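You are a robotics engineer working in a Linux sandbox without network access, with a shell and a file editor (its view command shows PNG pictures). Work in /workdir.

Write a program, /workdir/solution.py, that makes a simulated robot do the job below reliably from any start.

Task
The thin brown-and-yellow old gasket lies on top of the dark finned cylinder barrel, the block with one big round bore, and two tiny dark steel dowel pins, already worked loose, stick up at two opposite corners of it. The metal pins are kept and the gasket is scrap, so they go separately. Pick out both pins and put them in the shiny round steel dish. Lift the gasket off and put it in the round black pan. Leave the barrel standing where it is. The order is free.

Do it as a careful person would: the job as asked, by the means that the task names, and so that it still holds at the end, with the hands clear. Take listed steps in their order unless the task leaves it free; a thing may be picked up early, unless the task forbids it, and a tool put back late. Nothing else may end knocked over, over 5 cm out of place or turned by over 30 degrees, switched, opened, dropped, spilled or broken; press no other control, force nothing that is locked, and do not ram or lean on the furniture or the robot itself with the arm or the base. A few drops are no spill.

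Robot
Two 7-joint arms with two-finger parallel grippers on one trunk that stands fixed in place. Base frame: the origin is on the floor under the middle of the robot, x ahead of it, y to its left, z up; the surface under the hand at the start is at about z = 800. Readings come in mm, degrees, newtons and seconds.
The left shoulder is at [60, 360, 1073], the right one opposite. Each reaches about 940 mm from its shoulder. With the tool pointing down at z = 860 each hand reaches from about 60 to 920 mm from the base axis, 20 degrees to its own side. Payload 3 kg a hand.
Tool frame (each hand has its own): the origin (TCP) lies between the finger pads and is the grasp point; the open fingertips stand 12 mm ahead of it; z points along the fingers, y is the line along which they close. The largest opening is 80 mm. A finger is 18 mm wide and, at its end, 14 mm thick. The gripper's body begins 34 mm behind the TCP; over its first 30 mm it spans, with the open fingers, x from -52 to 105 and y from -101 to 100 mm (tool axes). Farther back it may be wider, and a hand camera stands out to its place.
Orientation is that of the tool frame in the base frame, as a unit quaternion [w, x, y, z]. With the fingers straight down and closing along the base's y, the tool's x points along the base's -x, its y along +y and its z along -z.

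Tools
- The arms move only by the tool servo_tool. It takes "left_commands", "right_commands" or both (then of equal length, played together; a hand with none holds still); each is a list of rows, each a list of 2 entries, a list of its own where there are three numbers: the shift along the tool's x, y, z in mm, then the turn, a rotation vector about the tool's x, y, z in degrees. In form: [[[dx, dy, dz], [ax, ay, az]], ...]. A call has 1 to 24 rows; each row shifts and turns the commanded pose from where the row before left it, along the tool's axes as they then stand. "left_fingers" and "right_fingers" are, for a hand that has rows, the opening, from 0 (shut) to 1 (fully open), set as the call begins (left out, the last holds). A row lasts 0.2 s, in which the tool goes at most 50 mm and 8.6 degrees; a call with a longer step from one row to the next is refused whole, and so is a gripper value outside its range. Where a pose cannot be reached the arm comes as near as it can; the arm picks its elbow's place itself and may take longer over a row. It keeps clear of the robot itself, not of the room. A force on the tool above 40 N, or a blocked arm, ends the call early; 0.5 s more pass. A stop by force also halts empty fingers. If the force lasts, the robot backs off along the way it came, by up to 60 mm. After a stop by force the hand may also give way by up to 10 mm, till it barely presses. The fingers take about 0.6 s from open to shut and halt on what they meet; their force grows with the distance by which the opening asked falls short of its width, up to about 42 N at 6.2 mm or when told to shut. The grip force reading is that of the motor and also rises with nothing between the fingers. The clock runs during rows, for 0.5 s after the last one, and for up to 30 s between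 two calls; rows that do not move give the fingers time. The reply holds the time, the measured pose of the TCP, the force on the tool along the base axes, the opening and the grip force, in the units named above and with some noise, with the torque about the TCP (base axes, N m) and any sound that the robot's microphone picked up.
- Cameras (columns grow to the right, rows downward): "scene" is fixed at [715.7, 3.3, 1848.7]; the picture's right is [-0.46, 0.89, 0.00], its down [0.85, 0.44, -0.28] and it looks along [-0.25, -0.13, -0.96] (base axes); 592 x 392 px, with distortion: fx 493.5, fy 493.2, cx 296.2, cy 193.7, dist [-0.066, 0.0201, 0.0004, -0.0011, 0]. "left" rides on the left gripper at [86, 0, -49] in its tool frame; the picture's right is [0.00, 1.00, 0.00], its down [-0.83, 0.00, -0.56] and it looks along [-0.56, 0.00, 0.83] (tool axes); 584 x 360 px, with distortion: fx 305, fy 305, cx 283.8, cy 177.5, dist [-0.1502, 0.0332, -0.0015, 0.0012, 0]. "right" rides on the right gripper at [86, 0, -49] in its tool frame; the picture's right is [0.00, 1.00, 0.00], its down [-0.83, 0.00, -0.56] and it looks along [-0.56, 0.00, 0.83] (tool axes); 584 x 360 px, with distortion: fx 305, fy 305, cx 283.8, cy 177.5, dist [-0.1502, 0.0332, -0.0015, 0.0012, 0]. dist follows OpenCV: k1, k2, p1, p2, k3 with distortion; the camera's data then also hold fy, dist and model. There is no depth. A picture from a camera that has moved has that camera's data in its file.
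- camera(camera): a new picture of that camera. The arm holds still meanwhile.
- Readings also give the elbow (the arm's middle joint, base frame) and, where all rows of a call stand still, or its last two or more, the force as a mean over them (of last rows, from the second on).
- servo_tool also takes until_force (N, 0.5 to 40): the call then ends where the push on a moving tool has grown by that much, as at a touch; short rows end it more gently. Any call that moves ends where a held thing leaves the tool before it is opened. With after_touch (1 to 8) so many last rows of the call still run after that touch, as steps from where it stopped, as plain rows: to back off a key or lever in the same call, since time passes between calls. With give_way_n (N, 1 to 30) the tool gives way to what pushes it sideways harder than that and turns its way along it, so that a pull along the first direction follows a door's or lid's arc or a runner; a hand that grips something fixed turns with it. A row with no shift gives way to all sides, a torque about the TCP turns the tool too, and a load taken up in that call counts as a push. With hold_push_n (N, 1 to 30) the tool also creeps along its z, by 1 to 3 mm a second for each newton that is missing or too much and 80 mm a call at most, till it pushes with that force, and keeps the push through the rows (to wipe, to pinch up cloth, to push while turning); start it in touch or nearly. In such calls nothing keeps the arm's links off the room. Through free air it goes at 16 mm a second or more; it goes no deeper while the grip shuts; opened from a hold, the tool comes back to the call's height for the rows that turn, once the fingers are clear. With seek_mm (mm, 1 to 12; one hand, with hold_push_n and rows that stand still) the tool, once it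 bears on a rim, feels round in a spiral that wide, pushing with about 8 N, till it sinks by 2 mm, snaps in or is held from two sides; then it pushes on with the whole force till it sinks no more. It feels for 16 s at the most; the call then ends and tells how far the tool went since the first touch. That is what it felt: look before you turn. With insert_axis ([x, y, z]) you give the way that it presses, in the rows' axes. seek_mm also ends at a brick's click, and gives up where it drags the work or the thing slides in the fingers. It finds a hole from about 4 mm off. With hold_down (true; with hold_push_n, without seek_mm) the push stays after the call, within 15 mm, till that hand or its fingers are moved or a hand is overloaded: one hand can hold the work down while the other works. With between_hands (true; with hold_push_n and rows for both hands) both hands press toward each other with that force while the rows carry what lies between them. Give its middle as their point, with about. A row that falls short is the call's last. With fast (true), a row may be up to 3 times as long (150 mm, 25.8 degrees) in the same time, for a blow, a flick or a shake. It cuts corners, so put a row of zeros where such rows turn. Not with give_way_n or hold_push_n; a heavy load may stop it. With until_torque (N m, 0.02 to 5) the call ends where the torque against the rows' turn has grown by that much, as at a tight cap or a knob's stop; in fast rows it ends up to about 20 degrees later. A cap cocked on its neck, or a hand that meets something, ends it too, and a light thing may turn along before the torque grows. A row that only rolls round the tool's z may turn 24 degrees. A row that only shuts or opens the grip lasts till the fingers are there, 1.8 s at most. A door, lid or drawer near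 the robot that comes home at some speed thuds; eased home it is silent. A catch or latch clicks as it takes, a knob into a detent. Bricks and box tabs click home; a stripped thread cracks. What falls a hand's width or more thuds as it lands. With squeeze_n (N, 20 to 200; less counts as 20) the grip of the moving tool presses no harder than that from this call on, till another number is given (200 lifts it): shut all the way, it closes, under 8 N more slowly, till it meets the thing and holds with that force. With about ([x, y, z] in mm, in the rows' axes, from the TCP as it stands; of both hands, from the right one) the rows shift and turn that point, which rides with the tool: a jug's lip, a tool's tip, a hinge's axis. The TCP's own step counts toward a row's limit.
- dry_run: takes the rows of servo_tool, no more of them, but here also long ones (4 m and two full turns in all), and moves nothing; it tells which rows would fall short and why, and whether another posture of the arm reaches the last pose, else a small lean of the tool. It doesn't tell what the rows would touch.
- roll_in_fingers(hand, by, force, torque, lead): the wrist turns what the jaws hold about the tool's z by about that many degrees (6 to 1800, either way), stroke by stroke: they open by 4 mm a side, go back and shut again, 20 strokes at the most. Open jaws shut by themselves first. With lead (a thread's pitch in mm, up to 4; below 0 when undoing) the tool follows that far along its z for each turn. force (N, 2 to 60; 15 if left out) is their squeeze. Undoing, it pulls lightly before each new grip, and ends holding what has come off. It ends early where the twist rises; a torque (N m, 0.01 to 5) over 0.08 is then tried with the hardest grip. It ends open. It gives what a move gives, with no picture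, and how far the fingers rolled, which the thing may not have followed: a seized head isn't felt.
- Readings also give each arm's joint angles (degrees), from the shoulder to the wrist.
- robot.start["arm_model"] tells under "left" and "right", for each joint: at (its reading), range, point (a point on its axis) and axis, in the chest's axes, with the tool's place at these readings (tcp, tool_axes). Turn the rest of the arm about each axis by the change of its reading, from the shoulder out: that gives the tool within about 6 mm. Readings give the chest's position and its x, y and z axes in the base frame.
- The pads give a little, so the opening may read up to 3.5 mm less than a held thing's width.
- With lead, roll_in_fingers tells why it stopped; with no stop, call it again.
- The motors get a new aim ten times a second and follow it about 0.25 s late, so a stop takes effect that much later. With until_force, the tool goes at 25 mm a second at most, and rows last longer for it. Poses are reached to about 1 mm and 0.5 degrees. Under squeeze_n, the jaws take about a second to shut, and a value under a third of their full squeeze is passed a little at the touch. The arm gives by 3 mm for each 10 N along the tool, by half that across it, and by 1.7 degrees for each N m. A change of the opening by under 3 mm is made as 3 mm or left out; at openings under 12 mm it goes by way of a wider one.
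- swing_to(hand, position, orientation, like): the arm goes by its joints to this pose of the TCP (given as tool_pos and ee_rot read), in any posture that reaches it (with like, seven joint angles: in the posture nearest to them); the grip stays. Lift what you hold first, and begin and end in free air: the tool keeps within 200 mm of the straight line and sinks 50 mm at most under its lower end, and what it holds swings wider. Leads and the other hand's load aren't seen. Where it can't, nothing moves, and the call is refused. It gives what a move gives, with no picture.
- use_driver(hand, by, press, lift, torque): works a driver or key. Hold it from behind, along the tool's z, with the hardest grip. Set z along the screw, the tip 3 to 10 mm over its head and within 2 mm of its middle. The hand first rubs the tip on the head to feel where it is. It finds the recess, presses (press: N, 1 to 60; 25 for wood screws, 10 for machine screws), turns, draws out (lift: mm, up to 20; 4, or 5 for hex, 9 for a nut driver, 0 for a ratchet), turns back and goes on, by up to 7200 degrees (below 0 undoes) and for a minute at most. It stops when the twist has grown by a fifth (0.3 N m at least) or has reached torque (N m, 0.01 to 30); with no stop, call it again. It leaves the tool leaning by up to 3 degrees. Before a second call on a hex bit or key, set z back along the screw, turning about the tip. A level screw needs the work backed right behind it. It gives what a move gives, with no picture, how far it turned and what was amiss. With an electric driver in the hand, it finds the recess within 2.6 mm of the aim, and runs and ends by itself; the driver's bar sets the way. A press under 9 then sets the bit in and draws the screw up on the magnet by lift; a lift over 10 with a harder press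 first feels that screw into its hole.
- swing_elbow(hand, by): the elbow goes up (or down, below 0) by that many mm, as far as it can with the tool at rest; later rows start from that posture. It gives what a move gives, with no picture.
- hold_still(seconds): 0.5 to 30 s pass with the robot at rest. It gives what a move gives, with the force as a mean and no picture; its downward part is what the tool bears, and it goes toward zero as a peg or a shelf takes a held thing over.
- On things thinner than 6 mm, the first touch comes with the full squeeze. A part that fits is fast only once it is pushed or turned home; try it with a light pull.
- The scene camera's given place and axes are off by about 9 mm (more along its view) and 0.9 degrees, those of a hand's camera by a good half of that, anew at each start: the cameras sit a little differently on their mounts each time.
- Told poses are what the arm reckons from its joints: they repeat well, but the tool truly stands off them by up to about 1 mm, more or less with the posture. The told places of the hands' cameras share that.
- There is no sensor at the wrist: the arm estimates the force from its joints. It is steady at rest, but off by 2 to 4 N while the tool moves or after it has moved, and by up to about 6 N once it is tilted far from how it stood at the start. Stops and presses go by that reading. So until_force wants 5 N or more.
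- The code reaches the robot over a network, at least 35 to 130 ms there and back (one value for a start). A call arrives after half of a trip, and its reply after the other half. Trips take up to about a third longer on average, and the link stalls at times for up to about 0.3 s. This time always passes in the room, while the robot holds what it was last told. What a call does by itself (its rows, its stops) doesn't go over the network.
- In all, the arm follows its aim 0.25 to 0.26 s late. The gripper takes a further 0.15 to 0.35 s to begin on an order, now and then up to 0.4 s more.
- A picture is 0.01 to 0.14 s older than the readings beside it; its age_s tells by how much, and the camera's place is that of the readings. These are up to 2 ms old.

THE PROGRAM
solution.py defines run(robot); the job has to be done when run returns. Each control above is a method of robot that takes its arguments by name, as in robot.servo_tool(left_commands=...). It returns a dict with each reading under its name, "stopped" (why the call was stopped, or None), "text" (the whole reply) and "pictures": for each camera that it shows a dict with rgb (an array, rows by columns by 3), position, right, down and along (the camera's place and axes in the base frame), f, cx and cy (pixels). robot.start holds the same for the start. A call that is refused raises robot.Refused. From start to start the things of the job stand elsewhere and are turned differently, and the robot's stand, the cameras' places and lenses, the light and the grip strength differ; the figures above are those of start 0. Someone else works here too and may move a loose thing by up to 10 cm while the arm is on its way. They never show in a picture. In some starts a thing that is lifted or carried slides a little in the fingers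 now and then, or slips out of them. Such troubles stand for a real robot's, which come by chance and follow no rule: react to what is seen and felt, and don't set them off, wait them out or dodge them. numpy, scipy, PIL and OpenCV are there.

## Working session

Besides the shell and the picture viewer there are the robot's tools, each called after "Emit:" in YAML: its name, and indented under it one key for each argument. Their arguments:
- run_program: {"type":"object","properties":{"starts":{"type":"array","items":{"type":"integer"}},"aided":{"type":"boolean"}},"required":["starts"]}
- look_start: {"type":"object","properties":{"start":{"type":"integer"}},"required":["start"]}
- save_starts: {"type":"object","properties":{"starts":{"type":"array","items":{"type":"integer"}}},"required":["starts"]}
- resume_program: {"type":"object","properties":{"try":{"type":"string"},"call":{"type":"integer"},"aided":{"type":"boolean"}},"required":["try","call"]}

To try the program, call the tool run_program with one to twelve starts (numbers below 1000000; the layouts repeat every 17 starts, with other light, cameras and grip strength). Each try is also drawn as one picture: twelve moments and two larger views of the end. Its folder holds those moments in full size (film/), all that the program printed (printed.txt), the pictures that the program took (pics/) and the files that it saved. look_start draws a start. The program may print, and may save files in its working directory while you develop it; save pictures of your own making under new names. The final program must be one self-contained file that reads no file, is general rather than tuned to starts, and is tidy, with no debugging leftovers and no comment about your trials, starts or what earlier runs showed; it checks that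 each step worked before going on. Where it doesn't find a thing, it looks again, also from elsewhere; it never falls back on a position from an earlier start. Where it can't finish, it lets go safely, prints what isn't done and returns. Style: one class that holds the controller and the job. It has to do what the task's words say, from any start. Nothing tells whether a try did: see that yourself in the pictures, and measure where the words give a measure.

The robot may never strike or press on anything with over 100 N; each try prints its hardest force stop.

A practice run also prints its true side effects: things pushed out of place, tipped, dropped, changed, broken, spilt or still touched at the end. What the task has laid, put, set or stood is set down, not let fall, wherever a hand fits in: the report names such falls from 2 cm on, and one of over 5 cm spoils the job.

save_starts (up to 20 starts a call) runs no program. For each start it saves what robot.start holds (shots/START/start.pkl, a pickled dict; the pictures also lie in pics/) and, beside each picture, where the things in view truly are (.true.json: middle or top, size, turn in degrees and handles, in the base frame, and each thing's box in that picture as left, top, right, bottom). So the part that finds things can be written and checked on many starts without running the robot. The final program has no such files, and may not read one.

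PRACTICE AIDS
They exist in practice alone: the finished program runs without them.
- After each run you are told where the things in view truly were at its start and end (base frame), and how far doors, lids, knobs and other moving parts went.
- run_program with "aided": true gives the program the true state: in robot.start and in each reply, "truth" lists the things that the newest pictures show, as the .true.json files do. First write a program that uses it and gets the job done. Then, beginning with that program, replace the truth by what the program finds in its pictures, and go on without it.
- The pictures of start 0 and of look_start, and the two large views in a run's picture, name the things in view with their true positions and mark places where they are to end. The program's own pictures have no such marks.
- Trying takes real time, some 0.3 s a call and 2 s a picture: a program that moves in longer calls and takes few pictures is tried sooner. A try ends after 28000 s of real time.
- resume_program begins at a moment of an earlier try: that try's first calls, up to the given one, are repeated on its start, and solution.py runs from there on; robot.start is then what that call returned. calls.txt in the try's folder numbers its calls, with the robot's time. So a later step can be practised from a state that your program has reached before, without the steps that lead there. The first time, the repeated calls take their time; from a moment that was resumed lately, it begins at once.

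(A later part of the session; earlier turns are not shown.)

Emit:
run_program:
  starts: [2,3,5,6,8,9,10,11,12,13,14,16]
  aided: true

```text
start 2: the program ran to its end; ended at 141 s after 110 calls; force stops 0; side effects: gasket was dragged, not carried; picture: runs/011_start2/film.png
truly, at the start (base frame, mm): dowel pin middle [545.0, 70.0, 896.0], turned -90.0 degrees; steel parts dish middle [764.0, -143.0, 821.0], turned 118.0 degrees; dowel pin middle [515.0, 130.0, 896.0], turned -90.0 degrees; old head gasket middle [545.0, 94.0, 889.0], turned -90.0 degrees; drain pan middle [480.0, 287.0, 826.0], turned 134.0 degrees; cylinder barrel middle [540.0, 98.0, 844.0], turned -90.0 degrees
truly, at the end (base frame, mm): dowel pin middle [745.0, -143.0, 821.0], turned -125.0 degrees; steel parts dish middle [764.0, -143.0, 821.0], turned 118.0 degrees; old head gasket middle [515.0, 93.0, 889.0], turned -89.0 degrees; drain pan middle [480.0, 287.0, 826.0], turned 134.0 degrees; cylinder barrel middle [540.0, 98.0, 844.0], turned -90.0 degrees; petrol bottle middle [782.0, 179.0, 843.0], turned 149.0 degrees; bottle cap middle [847.0, 288.0, 843.0], turned 149.0 degrees; air filter box middle [684.0, 588.0, 843.0], turned -90.0 degrees; pliers middle [870.0, 470.0, 808.0], turned 38.0 degrees
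.2, 1.1] w 40.0 0.2 stopped in row 7 (left hand): the force on the tool changed by as much as was asked; the commanded pose now lies on the row's line, as far along as the tool got t 98.4 []
   * old head gasket ([517.0, 93.0, 889.0], -89.0, 0)
drag 4.0 [525.1, 98.4, 901.1] [2.7, 0.6, 7.6] None
go left [525.1  98.4 956.1] err [-1.3  0.5 -3.4] rot 0.20 F [-0.7, -0.8, 0.3] w 40.0 0.1 None t 101.7 []
go left [526.  99. 907.] err [-0.7 -0.1 -0.3] rot 0.50 F [0.0, 0.5, 1.1] w 40.0 0.1 None t 102.8 []
go left [526.  99. 897.] err [ 0.5 -0.3  4.4] rot 0.49 F [-0.5, -0.6, 1.3] w 40.0 0.1 stopped in row 7 (left hand): the force on the tool changed by as much as was asked; the commanded pose now lies on the row's line, as far along as the tool got t 104.7 []
   * old head gasket ([516.0, 93.0, 889.0], -89.0, 0)
drag 3.0 [524.9, 98.7, 901.3] [2.8, -1.1, 10.5] None
   * old head gasket ([515.0, 93.0, 889.0], -89.0, 0)
go left [524.9  98.7 956.3] err [-2.3  0.1 -3.3] rot 0.28 F [-0.8, 0.0, -1.5] w 40.0 0.1 None t 107.8 []
go left [424.5 144.  988.5] err [ 0.2 -0.2 -0.2] rot 0.40 F [1.8, -0.4, 0.1] w 40.0 0.1 None t 110.8 []
go left [441.  124.  943.1] err [-0.2  0.4  0.2] rot 0.46 F [-2.3, 2.7, -1.5] w 30.0 0.1 None t 113.8 []
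go left [446.  124.  893.1] err [ 0.2 -0.6 -0.1] rot 0.25 F [-2.0, 0.7, -0.4] w 30.0 0.1 None t 115.1 []
go left [471.  124.  893.1] err [-18.6   0.6   0.8] rot 0.25 F [-2.6, 0.7, -1.3] w 30.0 0.2 None t 116.3 []
grip left 0 -> 0.0 6.8 F [-2.9, 0.6, -1.8] [452.5, 124.7, 893.9] None
go left [471.  124.  963.1] err [ 0.3 -0.9 -0.9] rot 0.12 F [-2.9, 1.9, -2.9] w 0.0 6.5 None t 122.2 []
go left [ 471.3  123.1 1002.2] err [ 0.4  0.6 -0.3] rot 0.11 F [-1.6, -0.6, -1.2] w 0.0 6.2 None t 123.6 []
go left [ 471.6  313.  1000. ] err [-0.4 -0.7  1.5] rot 0.11 F [-2.2, -1.4, 0.2] w 0.0 6.7 None t 126.1 []
go left [471.6 313.  897.7] err [-0.1  0.7  0.8] rot 0.20 F [-2.6, 1.3, -0.6] w 0.0 6.7 None t 128.1 []
go left [471.6 313.  883.7] err [ 0.1 -0.4 -1. ] rot 0.26 F [-2.0, 0.3, 1.7] w 0.0 6.1 None t 130.7 []
grip left 40 -> 40.0 0.1 F [-2.0, 0.3, 1.7] [471.8, 312.5, 882.7] None
grip left 80 -> 80.0 0.0 F [-2.0, 0.3, 1.7] [471.8, 312.5, 882.7] None
go left [462.8 313.  894.8] err [0.8 0.2 0.3] rot 0.26 F [-1.6, -0.1, -1.4] w 80.0 0.0 None t 136.1 []
go left [ 462.8  313.  1014.8] err [-1.8  0.2 -0.1] rot 0.30 F [-1.9, 0.4, -2.4] w 80.0 0.1 None t 138.2 []
go left [485.  278.3 963.8] err [ 0.3 -0.7  0.2] rot 0.37 F [-0.1, 0.0, 1.0] w 80.0 0.2 None t 140.2 []

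start 3: the program ran to its end; ended at 136 s after 110 calls; force stops 0; side effects: none; picture: runs/011_start3/film.png
truly, at the start (base frame, mm): dowel pin middle [695.0, -80.0, 896.0], turned -90.0 degrees; steel parts dish middle [517.0, -349.0, 821.0], turned -68.0 degrees; dowel pin middle [665.0, -20.0, 896.0], turned -90.0 degrees; old head gasket middle [695.0, -56.0, 889.0], turned -90.0 degrees; drain pan middle [595.0, 124.0, 826.0], turned -10.0 degrees; cylinder barrel middle [690.0, -52.0, 844.0], turned -90.0 degrees; air filter box middle [834.0, 438.0, 843.0], turned -90.0 degrees
truly, at the end (base frame, mm): dowel pin middle [496.0, -349.0, 821.0], turned -124.0 degrees; steel parts dish middle [517.0, -349.0, 821.0], turned -68.0 degrees; dowel pin middle [537.0, -349.0, 821.0], turned -125.0 degrees; old head gasket middle [596.0, 119.0, 805.0], turned -92.0 degrees; drain pan middle [595.0, 124.0, 826.0], turned -10.0 degrees; cylinder barrel middle [690.0, -52.0, 844.0], turned -90.0 degrees; petrol bottle middle [932.0, 29.0, 843.0], turned 149.0 degrees; air filter box middle [834.0, 438.0, 843.0], turned -90.0 degrees
n row 7 (left hand): the force on the tool changed by as much as was asked; the commanded pose now lies on the row's line, as far along as the tool got t 100.3 []
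drag 3.0 [675.3, -49.7, 901.1] [2.1, 1.6, 8.9] None
   * old head gasket ([666.0, -57.0, 889.0], -89.0, 0)
go left [675.3 -49.7 956.1] err [-1.9 -0.5 -5.4] rot 0.36 F [1.5, 0.1, -1.8] w 40.0 0.1 None t 103.5 []
go left [575.5  -6.  988.5] err [-0.1  0.4 -0.5] rot 0.61 F [-0.2, 1.2, 0.0] w 40.0 0.0 None t 106.5 []
go left [592.  -26.  943.1] err [ 0.  -0.5  1.1] rot 0.58 F [-3.1, 2.6, 0.9] w 30.1 0.0 None t 108.6 []
go left [597.  -26.  893.1] err [ 0.  -0.2 -0.2] rot 0.43 F [-2.9, 1.6, 0.5] w 30.1 0.1 None t 110.0 []
go left [622.  -26.  893.1] err [ 0.4  0.3 -0.3] rot 0.24 F [-2.4, 0.6, 0.1] w 30.1 0.0 None t 112.0 []
   * old head gasket ([670.0, -58.0, 890.0], -91.0, 2)
grip left 0 -> 6.9 20.2 F [-1.8, 3.6, 2.4] [621.8, -26.3, 894.2] None
   * old head gasket ([665.0, -57.0, 937.0], -91.0, 30)
go left [622.  -26.  963.1] err [ 0.6  0.1 -2.3] rot 0.46 F [-1.6, -0.1, -1.6] w 1.0 21.6 None t 118.4 []
   * old head gasket ([652.0, -58.0, 963.0], -91.0, 54)
go left [ 622.6  -25.9 1000.8] err [ 0.5 -0.4  1. ] rot 0.44 F [1.0, 1.2, -0.4] w 1.0 22.0 None t 119.6 []
   * old head gasket ([616.0, 119.0, 961.0], -91.0, 54)
go left [ 586.6  150.  1000. ] err [0.7 0.  0.1] rot 0.41 F [0.4, -0.5, -0.5] w 1.0 21.1 None t 122.3 []
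   * old head gasket ([615.0, 120.0, 859.0], -91.0, 54)
go left [586.6 150.  897.7] err [-0.4  1.   0.3] rot 0.34 F [-0.4, 0.7, 0.5] w 1.0 21.4 None t 124.1 []
   * old head gasket ([616.0, 119.0, 845.0], -90.0, 53)
go left [586.6 150.  883.7] err [-0.6  0.1  0.9] rot 0.52 F [-0.3, 1.0, 2.6] w 1.0 21.7 stopped in row 8 (left hand): the force on the tool changed by as much as was asked; the commanded pose now lies on the row's line, as far along as the tool got t 126.5 []
   * old head gasket ([607.0, 119.0, 837.0], -94.0, 41)
grip left 40 -> 40.0 0.2 F [-0.2, 1.3, 2.5] [586.0, 150.1, 884.6] None
   * old head gasket ([601.0, 120.0, 828.0], -95.0, 28)
grip left 80 -> 80.0 0.1 F [-0.4, 1.4, 2.2] [586.0, 150.1, 884.6] None
   * old head gasket ([596.0, 119.0, 805.0], -92.0, 0)
go left [577.8 150.  894.8] err [1.  0.  0.2] rot 0.41 F [-0.6, -0.5, -1.5] w 80.0 0.1 None t 130.8 []
go left [ 577.8  150.  1014.8] err [-1.2 -0.1 -0.8] rot 0.30 F [0.0, 2.2, -1.7] w 80.0 0.0 None t 132.9 []
go left [600.  115.3 963.8] err [ 0.3 -0.7  0.8] rot 0.31 F [-1.8, 3.5, 2.0] w 80.0 0.1 None t 135.1 []

start 5: the program ran to its end; ended at 135 s after 104 calls; force stops 0; side effects: none; picture: runs/011_start5/film.png
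truly, at the start (base frame, mm): dowel pin middle [545.0, -80.0, 896.0], turned -90.0 degrees; steel parts dish middle [702.0, -373.0, 821.0], turned 74.0 degrees; dowel pin middle [515.0, -20.0, 896.0], turned -90.0 degrees; old head gasket middle [545.0, -56.0, 889.0], turned -90.0 degrees; drain pan middle [464.0, 414.0, 826.0], turned -136.0 degrees; air filter box middle [684.0, 438.0, 843.0], turned -90.0 degrees; bottle cap middle [847.0, 138.0, 843.0], turned 149.0 degrees; pliers middle [870.0, 320.0, 808.0], turned 38.0 degrees; petrol bottle middle [782.0, 29.0, 843.0], turned 149.0 degrees; pressure plate middle [634.0, 545.0, 812.0], turned -90.0 degrees; cylinder barrel middle [540.0, -52.0, 844.0], turned -90.0 degrees; clutch hub middle [712.0, 541.0, 810.0], turned -90.0 degrees; pipe-handled hammer middle [796.0, 505.0, 813.0], turned -96.0 degrees
truly, at the end (base frame, mm): dowel pin middle [682.0, -374.0, 821.0], turned -125.0 degrees; steel parts dish middle [702.0, -373.0, 821.0], turned 74.0 degrees; dowel pin middle [722.0, -374.0, 821.0], turned -125.0 degrees; old head gasket middle [464.0, 410.0, 805.0], turned -94.0 degrees; drain pan middle [464.0, 414.0, 826.0], turned -136.0 degrees; air filter box middle [684.0, 438.0, 843.0], turned -90.0 degrees; pressure plate middle [634.0, 545.0, 812.0], turned -90.0 degrees; large spanner middle [600.0, 625.0, 804.0], turned 144.0 degrees; engine bracket middle [605.0, 648.0, 802.0], turned 144.0 degrees; clutch hub middle [712.0, 541.0, 810.0], turned -90.0 degrees; medium spanner middle [592.0, 698.0, 803.0], turned 136.0 degrees; case bolt middle [711.0, 593.0, 804.0], turned -161.0 degrees; tommy bar middle [667.0, 653.0, 804.0], turned -71.0 degrees; deep socket middle [708.0, 644.0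, 811.0], turned -100.0 degrees; pipe-handled hammer middle [796.0, 505.0, 813.0], turned -96.0 degrees
truly, parts that move: engine degreaser bottle trigger turns from 0 (shut) to 20 (open) degrees: -0 at the start, -0 to -0 on the way, -0 at the end
897.] err [-0.3 -0.2  4.2] rot 0.20 F [-0.6, 0.0, 0.9] w 40.0 0.1 stopped in row 7 (left hand): the force on the tool changed by as much as was asked; the commanded pose now lies on the row's line, as far along as the tool got t 96.3 []
   * old head gasket ([516.0, -57.0, 889.0], -89.0, 0)
drag 3.0 [524.5, -50.6, 901.1] [1.7, 0.7, 7.5] None
go left [524.5 -50.6 956.1] err [-0.9  0.1 -4.4] rot 0.36 F [-1.0, 1.2, -0.9] w 40.0 0.1 None t 99.6 []
go left [425.5  -6.  988.5] err [-0.7  0.  -0.2] rot 0.28 F [0.6, 0.8, 0.5] w 40.0 0.0 None t 102.6 []
go left [442.  -26.  943.1] err [0.8 0.3 0. ] rot 0.30 F [-0.6, -1.2, -2.8] w 29.9 0.1 None t 104.8 []
go left [447.  -26.  893.1] err [-0.9 -0.7 -0.5] rot 0.34 F [-1.1, -1.3, -2.2] w 29.9 0.1 None t 106.2 []
go left [472.  -26.  893.1] err [ 0.7  0.1 -0.3] rot 0.31 F [-1.2, -1.9, -3.3] w 29.9 0.1 None t 108.2 []
   * old head gasket ([518.0, -57.0, 891.0], -90.0, 3)
grip left 0 -> 8.7 16.9 F [-0.5, -2.0, 0.3] [473.1, -25.6, 894.5] None
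   * old head gasket ([512.0, -58.0, 939.0], -90.0, 30)
go left [472.  -26.  963.1] err [-0.3  0.2 -1.7] rot 0.61 F [-1.5, -1.1, -2.7] w 1.2 16.9 None t 114.1 []
   * old head gasket ([500.0, -58.0, 965.0], -90.0, 54)
go left [ 471.7  -25.8 1001.4] err [ 1.  -0.2  0.2] rot 0.25 F [-1.2, -0.7, -3.6] w 1.2 17.3 None t 115.4 []
   * old head gasket ([482.0, 407.0, 964.0], -90.0, 54)
go left [ 455.6  440.  1000. ] err [ 0.1 -1.1  0.9] rot 0.34 F [-0.4, -2.2, -1.9] w 1.2 17.3 None t 120.8 []
   * old head gasket ([483.0, 407.0, 964.0], -90.0, 54)
   * old head gasket ([481.0, 409.0, 861.0], -90.0, 54)
go left [455.6 440.  897.7] err [-0.7  0.7  0.3] rot 0.30 F [-1.4, 0.1, -0.6] w 1.2 17.5 None t 122.7 []
   * old head gasket ([483.0, 408.0, 847.0], -90.0, 54)
go left [455.6 440.  883.7] err [ 1.  -0.1  0.6] rot 0.34 F [-0.8, -0.6, -1.5] w 1.2 17.3 None t 124.9 []
   * old head gasket ([474.0, 408.0, 837.0], -97.0, 42)
grip left 40 -> 40.0 0.1 F [-0.9, -0.6, -1.3] [456.5, 439.8, 884.4] None
   * old head gasket ([469.0, 410.0, 828.0], -96.0, 29)
grip left 80 -> 80.0 0.0 F [-0.9, -0.6, -1.4] [456.5, 439.8, 884.4] None
   * old head gasket ([464.0, 410.0, 805.0], -94.0, 0)
go left [446.8 440.  894.8] err [-0.2 -0.8 -0.5] rot 0.34 F [-0.8, 0.2, -1.4] w 80.0 0.1 None t 129.7 []
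go left [ 446.8  440.  1014.8] err [-0.8  1.3 -0.9] rot 0.11 F [-1.4, -0.8, -2.2] w 80.0 0.0 None t 132.1 []
go left [469.  405.3 963.8] err [-13.2  20.2  27.9] rot 31.33 F [-1.6, -0.4, -0.6] w 80.0 0.0 None t 133.7 []

start 6: the program ran to its end; ended at 150 s after 112 calls; force stops 0; side effects: dowel pin was let fall 5 cm into its place; picture: runs/011_start6/film.png
truly, at the start (base frame, mm): dowel pin middle [695.0, -30.0, 896.0], turned -90.0 degrees; steel parts dish middle [867.0, -371.0, 821.0], turned 102.0 degrees; dowel pin middle [665.0, 30.0, 896.0], turned -90.0 degrees; old head gasket middle [695.0, -6.0, 889.0], turned -90.0 degrees; drain pan middle [489.0, 176.0, 826.0], turned 70.0 degrees; cylinder barrel middle [690.0, -2.0, 844.0], turned -90.0 degrees; petrol bottle middle [932.0, 79.0, 843.0], turned 149.0 degrees
truly, at the end (base frame, mm): dowel pin middle [847.0, -371.0, 821.0], turned -125.0 degrees; steel parts dish middle [867.0, -371.0, 821.0], turned 102.0 degrees; dowel pin middle [870.0, -371.0, 821.0], turned -125.0 degrees; old head gasket middle [489.0, 172.0, 805.0], turned -93.0 degrees; drain pan middle [489.0, 176.0, 826.0], turned 70.0 degrees; cylinder barrel middle [690.0, -2.0, 844.0], turned -90.0 degrees
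.7, -1.9, -0.5] w 40.1 0.1 None t 111.3 []
go left [676.   0. 897.] err [0.5 0.1 4.7] rot 0.16 F [-0.1, -1.4, -0.2] w 40.1 0.2 stopped in row 7 (left hand): the force on the tool changed by as much as was asked; the commanded pose now lies on the row's line, as far along as the tool got t 113.5 []
   * old head gasket ([666.0, -6.0, 889.0], -89.0, 0)
drag 3.0 [675.3, -0.0, 901.7] [2.4, -1.1, 7.5] None
go left [675.3   0.  956.7] err [-2.3  0.2 -6.3] rot 0.47 F [-0.6, -0.7, 0.2] w 40.1 0.1 None t 116.8 []
go left [575.5  45.  988.5] err [0.2 0.  0.3] rot 0.40 F [0.3, -0.6, -0.3] w 40.1 0.1 None t 120.0 []
go left [592.   25.  943.1] err [ 0.3 -0.4  0. ] rot 0.32 F [-1.4, -1.8, -2.0] w 29.9 0.1 None t 122.2 []
go left [597.   25.  893.1] err [ 0.   0.  -0.1] rot 0.36 F [-0.9, -2.3, -2.2] w 29.9 0.1 None t 123.7 []
go left [622.   25.  893.1] err [-0.3  0.  -0.7] rot 0.40 F [-0.9, -2.7, -1.2] w 29.9 0.2 None t 125.7 []
   * old head gasket ([668.0, -7.0, 891.0], -90.0, 3)
grip left 0 -> 7.8 22.4 F [-1.9, -1.6, 2.5] [622.0, 25.1, 895.0] None
   * old head gasket ([664.0, -7.0, 936.0], -90.0, 31)
go left [622.   25.  963.1] err [ 1.2 -0.2 -2.9] rot 0.75 F [-1.0, -2.9, -2.4] w 1.0 18.0 None t 131.4 []
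   * old head gasket ([651.0, -6.0, 962.0], -90.0, 54)
go left [ 623.2   24.8 1000.2] err [-0.3  0.7  0.3] rot 0.41 F [-0.9, -1.8, -1.3] w 1.0 18.2 None t 132.8 []
   * old head gasket ([509.0, 169.0, 962.0], -90.0, 54)
go left [ 480.6  202.  1000. ] err [-0.2 -1.6  0.4] rot 0.11 F [-0.7, -1.0, -2.1] w 1.0 17.8 None t 135.8 []
   * old head gasket ([509.0, 171.0, 858.0], -90.0, 54)
go left [480.6 202.  897.7] err [ 0.5  0.3 -0.5] rot 0.41 F [-0.7, -1.9, 0.1] w 1.0 17.6 None t 137.8 []
   * old head gasket ([508.0, 171.0, 846.0], -90.0, 54)
go left [480.6 202.  883.7] err [-0.8  0.3  0.3] rot 0.11 F [-1.2, -2.6, -0.2] w 1.0 17.4 None t 139.8 []
   * old head gasket ([498.0, 171.0, 837.0], -97.0, 41)
grip left 40 -> 40.1 0.0 F [-0.9, -2.8, -1.3] [479.7, 202.3, 884.1] None
   * old head gasket ([493.0, 173.0, 828.0], -96.0, 28)
grip left 80 -> 79.9 0.0 F [-0.8, -2.7, -1.3] [479.7, 202.3, 884.1] None
   * old head gasket ([489.0, 172.0, 805.0], -93.0, 0)
go left [471.8 202.  894.8] err [ 0.1 -0.1 -0.4] rot 0.11 F [-1.2, -2.2, -1.4] w 79.9 0.0 None t 144.2 []
go left [ 471.8  202.  1014.8] err [-0.3  0.  -0.1] rot 0.20 F [-0.3, -3.1, -2.4] w 79.9 0.1 None t 146.6 []
go left [494.  167.3 963.8] err [-0.   0.1  0.7] rot 0.63 F [-0.7, 0.9, -0.2] w 79.9 0.1 None t 148.6 []

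start 8: the program ran to its end; ended at 142 s after 117 calls; force stops 0; side effects: none; picture: runs/011_start8/film.png
truly, at the start (base frame, mm): dowel pin middle [595.0, -30.0, 896.0], turned -90.0 degrees; steel parts dish middle [671.0, -324.0, 821.0], turned 79.0 degrees; dowel pin middle [565.0, 30.0, 896.0], turned -90.0 degrees; old head gasket middle [595.0, -6.0, 889.0], turned -90.0 degrees; drain pan middle [502.0, 372.0, 826.0], turned -73.0 degrees; cylinder barrel middle [590.0, -2.0, 844.0], turned -90.0 degrees; air filter box middle [734.0, 488.0, 843.0], turned -90.0 degrees
truly, at the end (base frame, mm): dowel pin middle [655.0, -299.0, 818.0], turned -100.0 degrees; steel parts dish middle [671.0, -324.0, 821.0], turned 79.0 degrees; dowel pin middle [692.0, -325.0, 821.0], turned -125.0 degrees; old head gasket middle [503.0, 366.0, 805.0], turned -92.0 degrees; drain pan middle [502.0, 372.0, 826.0], turned -73.0 degrees; air filter box middle [734.0, 488.0, 843.0], turned -90.0 degrees; pressure plate middle [684.0, 595.0, 812.0], turned -90.0 degrees; clutch hub middle [762.0, 590.0, 810.0], turned -90.0 degrees; large spanner middle [650.0, 675.0, 804.0], turned 144.0 degrees; cylinder barrel middle [590.0, -2.0, 844.0], turned -90.0 degrees; engine bracket middle [655.0, 698.0, 802.0], turned 144.0 degrees; tommy bar middle [717.0, 702.0, 804.0], turned -71.0 degrees; pipe-handled hammer middle [846.0, 555.0, 813.0], turned -96.0 degrees; pliers middle [920.0, 370.0, 808.0], turned 38.0 degrees; medium spanner middle [642.0, 747.0, 803.0], turned 136.0 degrees; deep socket middle [758.0, 694.0, 811.0], turned -100.0 degrees
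01.8 []
go left [577.  -1. 897.] err [1.  0.2 4.7] rot 0.28 F [-0.6, -0.8, 0.2] w 39.9 0.0 stopped in row 7 (left hand): the force on the tool changed by as much as was asked; the commanded pose now lies on the row's line, as far along as the tool got t 103.8 []
   * old head gasket ([567.0, -7.0, 889.0], -89.0, 0)
drag 4.0 [575.7, -0.9, 901.6] [3.2, -1.4, 8.9] None
   * old head gasket ([566.0, -7.0, 889.0], -89.0, 0)
go left [ 5.757e+02 -9.000e-01  9.566e+02] err [-2.4  0.4 -5.3] rot 0.36 F [0.8, -1.2, -4.1] w 39.9 0.1 None t 107.3 []
go left [475.5  44.  988.5] err [ 0.9 -0.2  0.3] rot 0.61 F [1.7, -0.5, -1.1] w 39.9 0.0 None t 110.4 []
go left [492.   24.  943.1] err [ 0.  -0.1 -0.1] rot 0.40 F [1.0, 1.6, -1.1] w 30.0 0.0 None t 112.6 []
go left [497.   24.  893.1] err [-0.3  0.2  0.3] rot 0.34 F [1.2, 1.7, 1.3] w 30.0 0.0 None t 114.1 []
go left [522.   24.  893.1] err [0.1 0.4 0.5] rot 0.12 F [1.4, 1.5, 0.4] w 30.0 0.0 None t 116.1 []
   * old head gasket ([569.0, -7.0, 891.0], -90.0, 3)
grip left 0 -> 6.9 32.9 F [1.9, 0.6, 6.8] [522.4, 24.2, 896.1] None
   * old head gasket ([564.0, -8.0, 935.0], -90.0, 31)
go left [522.   24.  963.1] err [ 0.5  0.1 -2.9] rot 0.99 F [1.8, 1.9, -0.1] w 0.9 19.8 None t 121.9 []
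   * old head gasket ([551.0, -7.0, 960.0], -90.0, 54)
go left [ 522.5   24.1 1000.2] err [ 0.3  0.9 -0.7] rot 0.30 F [1.2, 0.5, -1.3] w 0.9 20.3 None t 123.2 []
   * old head gasket ([522.0, 365.0, 961.0], -90.0, 54)
go left [ 493.6  398.  1000. ] err [-0.2 -1.6  0.5] rot 0.30 F [1.2, 0.3, 0.3] w 0.9 19.9 None t 127.6 []
   * old head gasket ([522.0, 367.0, 859.0], -90.0, 54)
go left [493.6 398.  897.7] err [-0.1  0.6  0.7] rot 0.47 F [-0.1, 0.0, 0.2] w 0.9 19.8 None t 129.6 []
   * old head gasket ([522.0, 366.0, 845.0], -90.0, 54)
go left [493.6 398.  883.7] err [ 0.4 -0.2  1.2] rot 0.26 F [-0.2, 1.7, 2.5] w 0.9 19.2 None t 131.8 []
   * old head gasket ([513.0, 366.0, 837.0], -96.0, 41)
grip left 40 -> 39.9 0.2 F [1.2, 0.1, 1.1] [493.8, 397.7, 883.8] None
   * old head gasket ([508.0, 367.0, 828.0], -95.0, 28)
grip left 80 -> 80.1 0.1 F [1.2, 0.1, 1.0] [493.8, 397.7, 883.8] None
   * old head gasket ([503.0, 366.0, 805.0], -92.0, 0)
go left [484.8 398.  894.8] err [ 0.5  0.3 -0.4] rot 0.29 F [0.3, 1.1, -1.9] w 80.1 0.0 None t 136.3 []
go left [ 484.8  398.  1014.8] err [-0.6 -0.6 -0.1] rot 0.26 F [0.6, 1.9, -1.1] w 80.1 0.0 None t 138.7 []
go left [507.  363.3 963.8] err [0.3 0.5 1.1] rot 0.51 F [3.2, -1.2, -0.9] w 80.1 0.1 None t 140.7 []

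start 9: the program ran to its end; ended at 137 s after 104 calls; force stops 0; side effects: none; picture: runs/011_start9/film.png
truly, at the start (base frame, mm): dowel pin middle [645.0, -80.0, 896.0], turned -90.0 degrees; steel parts dish middle [797.0, -366.0, 821.0], turned -69.0 degrees; dowel pin middle [615.0, -20.0, 896.0], turned -90.0 degrees; old head gasket middle [645.0, -56.0, 889.0], turned -90.0 degrees; drain pan middle [545.0, 305.0, 826.0], turned 126.0 degrees; cylinder barrel middle [640.0, -52.0, 844.0], turned -90.0 degrees
truly, at the end (base frame, mm): dowel pin middle [777.0, -366.0, 821.0], turned -125.0 degrees; steel parts dish middle [797.0, -366.0, 821.0], turned -69.0 degrees; dowel pin middle [817.0, -365.0, 821.0], turned -125.0 degrees; old head gasket middle [548.0, 302.0, 805.0], turned -86.0 degrees; drain pan middle [547.0, 307.0, 826.0], turned 126.0 degrees; air filter box middle [784.0, 438.0, 843.0], turned -90.0 degrees; pressure plate middle [734.0, 545.0, 812.0], turned -90.0 degrees; cylinder barrel middle [640.0, -52.0, 844.0], turned -90.0 degrees; clutch hub middle [812.0, 540.0, 810.0], turned -90.0 degrees; large spanner middle [700.0, 625.0, 804.0], turned 144.0 degrees; engine bracket middle [705.0, 648.0, 802.0], turned 144.0 degrees; case bolt middle [812.0, 593.0, 804.0], turned -161.0 degrees; pliers middle [970.0, 320.0, 808.0], turned 38.0 degrees; bottle cap middle [947.0, 138.0, 843.0], turned 149.0 degrees; tommy bar middle [767.0, 652.0, 804.0], turned -71.0 degrees; pipe-handled hammer middle [896.0, 505.0, 813.0], turned -96.0 degrees
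l got t 99.5 []
   * old head gasket ([616.0, -56.0, 889.0], -89.0, 0)
drag 3.0 [625.5, -50.4, 901.4] [2.0, -0.4, 8.5] None
go left [625.5 -50.4 956.4] err [-2.2  0.4 -5.6] rot 0.43 F [-0.5, -0.5, -0.9] w 40.0 0.0 None t 102.9 []
go left [525.5  -5.  988.5] err [ 0.3 -0.6  0.1] rot 0.18 F [-0.4, 0.7, -0.6] w 40.0 0.1 None t 106.0 []
go left [542.  -25.  943.1] err [0.1 0.4 0.4] rot 0.31 F [0.3, -0.8, -0.3] w 30.0 0.0 None t 108.3 []
go left [547.  -25.  893.1] err [ 0.2  0.7 -0.2] rot 0.26 F [2.0, 0.0, -0.7] w 30.0 0.1 None t 109.7 []
go left [572.  -25.  893.1] err [ 0.2 -0.6 -0.3] rot 0.27 F [1.1, 0.4, 0.2] w 30.0 0.0 None t 111.7 []
   * old head gasket ([617.0, -56.0, 890.0], -89.0, 2)
grip left 0 -> 8.3 18.1 F [0.4, -0.7, 3.1] [572.3, -25.9, 894.9] None
   * old head gasket ([616.0, -53.0, 933.0], -87.0, 31)
go left [572.  -25.  963.1] err [ 0.6  0.7 -2.6] rot 0.57 F [1.7, -0.1, -0.3] w 1.0 23.5 None t 117.8 []
   * old head gasket ([602.0, -54.0, 959.0], -88.0, 54)
go left [ 572.6  -24.3 1000.5] err [-0.2 -0.6  0.3] rot 0.11 F [1.0, -0.8, 0.4] w 1.0 23.6 None t 119.1 []
   * old head gasket ([568.0, 304.0, 958.0], -87.0, 54)
   * medium spanner ([692.0, 697.0, 803.0], 136.0, 0)
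go left [ 536.6  331.  1000. ] err [0.7 1.  0.5] rot 0.25 F [0.6, -1.3, 0.5] w 1.0 23.1 None t 123.3 []
   * old head gasket ([566.0, 303.0, 854.0], -87.0, 54)
   * drain pan ([546.0, 305.0, 826.0], 126.0, 0)
go left [536.6 331.  897.7] err [-0.6 -0.1  0.1] rot 0.08 F [0.4, -0.7, 0.6] w 1.0 22.9 None t 125.3 []
   * old head gasket ([567.0, 303.0, 845.0], -87.0, 54)
   * drain pan ([547.0, 307.0, 826.0], 126.0, 0)
go left [536.6 331.  883.7] err [ 0.1 -0.6  4.9] rot 0.08 F [0.5, 0.2, 0.1] w 1.0 22.8 stopped in row 8 (left hand): the force on the tool changed by as much as was asked; the commanded pose now lies on the row's line, as far along as the tool got t 127.4 []
   * old head gasket ([559.0, 302.0, 837.0], -90.0, 42)
grip left 40 -> 40.0 0.0 F [0.5, 0.0, -0.8] [536.6, 330.3, 888.6] None
   * old head gasket ([553.0, 303.0, 829.0], -89.0, 30)
grip left 80 -> 79.9 0.1 F [0.4, -0.1, -0.5] [536.5, 330.9, 888.5] None
   * old head gasket ([548.0, 302.0, 805.0], -86.0, 0)
go left [527.8 331.  894.8] err [0.  0.2 0.1] rot 0.08 F [0.9, -0.5, 1.4] w 79.9 0.1 None t 131.7 []
go left [ 527.8  331.  1014.8] err [0.6 0.8 0.2] rot 0.44 F [0.6, -1.2, 0.0] w 79.9 0.1 None t 134.0 []
go left [552.  298.3 963.8] err [ 0.7 -1.2 -0.1] rot 0.38 F [0.0, -0.6, -0.2] w 79.9 0.1 None t 136.0 []

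start 10: the program ran to its end; ended at 125 s after 104 calls; force stops 0; side effects: none; picture: runs/011_start10/film.png
truly, at the start (base frame, mm): dowel pin middle [645.0, -130.0, 896.0], turned -90.0 degrees; steel parts dish middle [747.0, -310.0, 821.0], turned 69.0 degrees; dowel pin middle [615.0, -70.0, 896.0], turned -90.0 degrees; old head gasket middle [645.0, -106.0, 889.0], turned -90.0 degrees; drain pan middle [494.0, 119.0, 826.0], turned -52.0 degrees; cylinder barrel middle [640.0, -102.0, 844.0], turned -90.0 degrees; air filter box middle [784.0, 388.0, 843.0], turned -90.0 degrees
truly, at the end (base frame, mm): dowel pin middle [727.0, -310.0, 821.0], turned -125.0 degrees; steel parts dish middle [747.0, -310.0, 821.0], turned 69.0 degrees; dowel pin middle [767.0, -310.0, 821.0], turned -125.0 degrees; old head gasket middle [494.0, 113.0, 805.0], turned -92.0 degrees; drain pan middle [494.0, 119.0, 826.0], turned -52.0 degrees; cylinder barrel middle [640.0, -102.0, 844.0], turned -90.0 degrees; air filter box middle [784.0, 388.0, 843.0], turned -90.0 degrees; petrol bottle middle [882.0, -21.0, 843.0], turned 149.0 degrees
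4] rot 0.41 F [2.2, 0.4, -1.2] w 40.0 0.0 None t 87.6 []
go left [ 626. -100.  897.] err [ 0.3 -0.1  4.4] rot 0.32 F [1.9, -0.3, -0.1] w 40.0 0.0 stopped in row 7 (left hand): the force on the tool changed by as much as was asked; the commanded pose now lies on the row's line, as far along as the tool got t 89.6 []
   * old head gasket ([616.0, -106.0, 889.0], -89.0, 0)
drag 3.0 [625.2, -100.2, 901.3] [4.8, -0.1, 8.1] None
go left [ 625.2 -100.2  956.3] err [-1.8  0.4 -5.9] rot 0.40 F [2.1, -0.5, -1.2] w 40.0 0.0 None t 92.8 []
go left [525.5 -55.  988.5] err [-0.6 -0.1 -0.4] rot 0.00 F [2.6, -1.5, -0.8] w 40.0 0.1 None t 95.8 []
go left [542.  -75.  943.1] err [ 0.  -0.7  0.9] rot 0.46 F [5.3, -2.5, -0.2] w 29.9 0.0 None t 98.1 []
go left [547.  -75.  893.1] err [-0.4  0.  -1. ] rot 0.19 F [5.1, -1.2, 0.9] w 29.9 0.0 None t 99.5 []
go left [572.  -75.  893.1] err [0.1 0.2 0.2] rot 0.46 F [4.4, -3.3, -0.4] w 29.9 0.1 None t 101.4 []
   * old head gasket ([619.0, -107.0, 891.0], -90.0, 3)
grip left 0 -> 8.1 16.1 F [3.7, -2.2, 1.8] [573.0, -75.1, 894.6] None
   * old head gasket ([613.0, -107.0, 937.0], -90.0, 31)
go left [572.  -75.  963.1] err [ 0.1  0.2 -1.3] rot 1.03 F [5.4, -2.0, -2.4] w 1.0 15.3 None t 107.3 []
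   * old head gasket ([601.0, -107.0, 963.0], -90.0, 54)
go left [ 572.1  -74.8 1001.8] err [ 0.3  0.1 -0.1] rot 0.26 F [4.8, -1.1, -2.8] w 1.0 14.9 None t 108.5 []
   * old head gasket ([513.0, 112.0, 961.0], -90.0, 54)
go left [ 485.6  145.  1000. ] err [-1.  -1.1  0. ] rot 0.34 F [4.3, -2.8, -1.0] w 1.0 15.3 None t 111.8 []
   * old head gasket ([514.0, 113.0, 858.0], -90.0, 54)
go left [485.6 145.  897.7] err [ 0.2  0.2 -0.8] rot 0.26 F [2.9, -1.5, 0.2] w 1.0 15.2 None t 113.6 []
   * old head gasket ([514.0, 113.0, 846.0], -90.0, 54)
go left [485.6 145.  883.7] err [0.  0.5 0.5] rot 0.25 F [5.0, -1.7, 0.7] w 1.0 15.8 None t 115.6 []
   * old head gasket ([505.0, 113.0, 838.0], -94.0, 41)
grip left 40 -> 40.0 0.0 F [4.3, -1.6, 0.8] [485.5, 145.5, 884.3] None
   * old head gasket ([500.0, 114.0, 828.0], -94.0, 29)
grip left 80 -> 80.1 0.1 F [4.3, -1.6, 0.7] [485.5, 145.5, 884.3] None
   * old head gasket ([494.0, 113.0, 805.0], -92.0, 0)
go left [476.8 145.  894.8] err [ 0.   0.  -0.6] rot 0.25 F [5.0, -1.4, -2.0] w 80.1 0.1 None t 119.9 []
go left [ 476.8  145.  1014.8] err [0.4 0.  0.8] rot 0.38 F [4.6, -1.6, -1.9] w 80.1 0.0 None t 122.3 []
go left [499.  110.3 963.8] err [0.4 0.3 0.4] rot 0.43 F [0.9, 1.3, 1.1] w 80.1 0.0 None t 124.3 []

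start 11: the program ran to its end; ended at 130 s after 104 calls; force stops 0; side effects: none; picture: runs/011_start11/film.png
truly, at the start (base frame, mm): dowel pin middle [695.0, -30.0, 896.0], turned -90.0 degrees; steel parts dish middle [753.0, -289.0, 821.0], turned 167.0 degrees; dowel pin middle [665.0, 30.0, 896.0], turned -90.0 degrees; old head gasket middle [695.0, -6.0, 889.0], turned -90.0 degrees; drain pan middle [519.0, 220.0, 826.0], turned 129.0 degrees; cylinder barrel middle [690.0, -2.0, 844.0], turned -90.0 degrees
truly, at the end (base frame, mm): dowel pin middle [733.0, -289.0, 821.0], turned -125.0 degrees; steel parts dish middle [753.0, -289.0, 821.0], turned 167.0 degrees; dowel pin middle [773.0, -289.0, 821.0], turned -125.0 degrees; old head gasket middle [520.0, 214.0, 805.0], turned -94.0 degrees; drain pan middle [519.0, 220.0, 826.0], turned 129.0 degrees; cylinder barrel middle [690.0, -2.0, 844.0], turned -91.0 degrees; air filter box middle [834.0, 488.0, 843.0], turned -90.0 degrees; petrol bottle middle [932.0, 79.0, 843.0], turned 149.0 degrees
err [ 0.2 -0.5  4.8] rot 0.23 F [-0.7, 3.0, 2.7] w 40.0 0.1 stopped in row 7 (left hand): the force on the tool changed by as much as was asked; the commanded pose now lies on the row's line, as far along as the tool got t 94.6 []
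   * old head gasket ([666.0, -7.0, 889.0], -90.0, 0)
drag 4.0 [674.7, -1.0, 901.8] [2.4, 2.2, 9.3] None
   * old head gasket ([666.0, -6.0, 889.0], -90.0, 0)
go left [674.7  -1.  956.8] err [-1.  -0.2 -5. ] rot 0.36 F [1.3, 1.9, -0.2] w 40.0 0.1 None t 98.0 []
go left [575.5  45.  988.5] err [-0.6  0.  -0.7] rot 0.57 F [0.2, 0.3, -0.5] w 40.0 0.1 None t 101.0 []
go left [592.   25.  943.1] err [0.9 0.  0.9] rot 0.47 F [-1.5, 1.4, 5.3] w 30.1 0.1 None t 103.2 []
go left [597.   25.  893.1] err [-0.8 -0.8  0.4] rot 0.31 F [-1.8, 0.0, 5.0] w 30.1 0.1 None t 104.6 []
go left [622.   25.  893.1] err [-0.1  0.6 -1. ] rot 0.34 F [-3.1, 2.5, 6.2] w 30.1 0.1 None t 106.5 []
   * old head gasket ([667.0, -7.0, 891.0], -90.0, 3)
   * cylinder barrel ([690.0, -2.0, 844.0], -91.0, 0)
grip left 0 -> 8.5 19.7 F [-1.4, 1.3, 8.4] [622.5, 25.3, 894.5] None
   * old head gasket ([663.0, -7.0, 938.0], -90.0, 30)
go left [622.   25.  963.1] err [ 0.6  0.8 -2. ] rot 0.52 F [-0.2, 1.6, 3.2] w 1.1 25.1 None t 111.9 []
   * old head gasket ([650.0, -7.0, 963.0], -90.0, 54)
go left [ 622.6   25.8 1001.1] err [-0.4 -0.6  0. ] rot 0.26 F [0.0, 1.9, 0.7] w 1.1 24.8 None t 113.3 []
   * old head gasket ([538.0, 214.0, 963.0], -90.0, 54)
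go left [ 510.6  246.  1000. ] err [0.  0.1 0.7] rot 0.11 F [2.0, 1.3, 2.9] w 1.1 25.4 None t 116.5 []
   * old head gasket ([538.0, 214.0, 860.0], -90.0, 54)
go left [510.6 246.  897.7] err [0.  0.4 0.2] rot 0.26 F [-0.5, 2.0, 4.1] w 1.1 25.5 None t 118.3 []
   * old head gasket ([537.0, 214.0, 846.0], -91.0, 54)
go left [510.6 246.  883.7] err [-0.2  0.7  0.6] rot 0.52 F [-0.2, 2.0, 4.4] w 1.1 24.9 None t 120.5 []
   * old head gasket ([528.0, 214.0, 837.0], -98.0, 42)
grip left 40 -> 40.0 0.2 F [1.0, 1.9, 3.8] [510.3, 246.7, 883.8] None
   * old head gasket ([523.0, 216.0, 828.0], -97.0, 29)
grip left 80 -> 79.9 0.0 F [1.2, 1.8, 3.9] [510.2, 246.7, 883.8] None
   * old head gasket ([520.0, 214.0, 805.0], -94.0, 0)
go left [501.8 246.  894.8] err [-0.2  0.5  0.1] rot 0.11 F [-0.8, 2.7, 1.9] w 79.9 0.2 None t 124.8 []
go left [ 501.8  246.  1014.8] err [-0.2 -0.3  0.3] rot 0.20 F [0.1, 3.0, 1.4] w 79.9 0.0 None t 127.0 []
go left [524.  211.3 963.8] err [-0.  -0.1  0.1] rot 0.30 F [-1.1, 2.6, 0.3] w 79.9 0.0 None t 129.1 []

start 12: the program ran to its end; ended at 140 s after 110 calls; force stops 0; side effects: none; picture: runs/011_start12/film.png
truly, at the start (base frame, mm): dowel pin middle [545.0, -30.0, 896.0], turned -90.0 degrees; steel parts dish middle [392.0, -216.0, 821.0], turned -64.0 degrees; dowel pin middle [515.0, 30.0, 896.0], turned -90.0 degrees; old head gasket middle [545.0, -6.0, 889.0], turned -90.0 degrees; drain pan middle [490.0, 198.0, 826.0], turned 140.0 degrees; cylinder barrel middle [540.0, -2.0, 844.0], turned -90.0 degrees; air filter box middle [684.0, 488.0, 843.0], turned -90.0 degrees
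truly, at the end (base frame, mm): dowel pin middle [372.0, -216.0, 821.0], turned -125.0 degrees; steel parts dish middle [392.0, -216.0, 821.0], turned -64.0 degrees; dowel pin middle [412.0, -216.0, 821.0], turned -125.0 degrees; old head gasket middle [491.0, 193.0, 805.0], turned -95.0 degrees; drain pan middle [490.0, 198.0, 826.0], turned 140.0 degrees; cylinder barrel middle [540.0, -2.0, 844.0], turned -90.0 degrees; petrol bottle middle [782.0, 79.0, 843.0], turned 149.0 degrees; air filter box middle [684.0, 488.0, 843.0], turned -90.0 degrees; bottle cap middle [847.0, 188.0, 843.0], turned 149.0 degrees; pliers middle [870.0, 370.0, 808.0], turned 38.0 degrees
01.9 []
go left [526.  -1. 897.] err [0.7 0.  4.4] rot 0.26 F [0.8, -0.1, 0.5] w 40.0 0.1 stopped in row 7 (left hand): the force on the tool changed by as much as was asked; the commanded pose now lies on the row's line, as far along as the tool got t 104.0 []
   * old head gasket ([516.0, -7.0, 889.0], -89.0, 0)
drag 3.0 [525.4, -1.0, 901.4] [3.9, 1.1, 7.5] None
go left [525.4  -1.  956.4] err [-2.2  0.  -5.4] rot 0.34 F [-0.7, -0.5, -2.4] w 40.0 0.1 None t 107.3 []
go left [425.5  44.  988.5] err [ 0.2 -0.2  0.5] rot 0.41 F [0.9, 0.7, -1.9] w 40.0 0.0 None t 110.5 []
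go left [442.   24.  943.1] err [ 0.  -0.9 -0.1] rot 0.51 F [1.0, 0.4, 1.7] w 30.0 0.0 None t 112.7 []
go left [447.   24.  893.1] err [-0.1 -0.4 -0.1] rot 0.47 F [-0.3, 1.5, 0.3] w 30.0 0.0 None t 114.1 []
go left [472.   24.  893.1] err [-0.6  0.8 -0.2] rot 0.56 F [-2.2, 2.3, 0.8] w 30.0 0.1 None t 116.1 []
   * old head gasket ([519.0, -8.0, 890.0], -90.0, 2)
grip left 0 -> 7.8 19.4 F [-1.8, 2.4, 3.3] [471.6, 24.6, 894.6] None
   * old head gasket ([515.0, -9.0, 938.0], -90.0, 30)
go left [472.   24.  963.1] err [ 1.6  0.4 -1.3] rot 0.40 F [-0.6, 1.6, 0.3] w 1.0 16.4 None t 122.1 []
   * old head gasket ([502.0, -9.0, 963.0], -90.0, 54)
go left [ 473.6   24.4 1001.8] err [0.1 0.1 0. ] rot 0.55 F [0.1, 2.7, -1.2] w 1.0 16.4 None t 123.5 []
   * old head gasket ([509.0, 192.0, 962.0], -90.0, 54)
go left [ 481.6  224.  1000. ] err [-0.5  0.7  0.8] rot 0.11 F [-0.9, -0.1, -1.8] w 1.0 16.2 None t 126.2 []
   * old head gasket ([510.0, 192.0, 962.0], -90.0, 54)
   * old head gasket ([511.0, 192.0, 859.0], -90.0, 54)
go left [481.6 224.  897.7] err [0.8 0.  0.4] rot 0.20 F [-1.2, 0.9, 0.4] w 1.0 16.3 None t 128.1 []
   * old head gasket ([510.0, 192.0, 845.0], -90.0, 54)
go left [481.6 224.  883.7] err [-0.5  0.4  0.3] rot 0.20 F [-1.1, -0.2, 0.9] w 1.0 16.6 None t 130.3 []
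   * old head gasket ([501.0, 192.0, 837.0], -98.0, 41)
grip left 40 -> 40.0 0.0 F [-0.7, -0.1, -0.1] [481.1, 224.4, 883.9] None
   * old head gasket ([496.0, 194.0, 827.0], -97.0, 28)
grip left 80 -> 79.9 0.1 F [-0.6, -0.2, -0.1] [481.1, 224.5, 883.9] None
   * old head gasket ([491.0, 193.0, 805.0], -95.0, 0)
go left [472.8 224.  894.8] err [-0.3  0.  -0.4] rot 0.20 F [-0.8, -1.9, -1.2] w 79.9 0.1 None t 134.9 []
go left [ 472.8  224.  1014.8] err [ 0.7  0.4 -0.9] rot 0.62 F [-1.1, 0.7, -1.4] w 79.9 0.1 None t 137.4 []
go left [495.  189.3 963.8] err [-0.3 -0.6  1.7] rot 0.24 F [0.8, -0.4, -1.6] w 79.9 0.1 None t 139.4 []

start 13: the program ran to its end; ended at 156 s after 113 calls; force stops 0; side effects: gasket was dropped, not set down; old head gasket was let fall 12 cm into its place; picture: runs/011_start13/film.png
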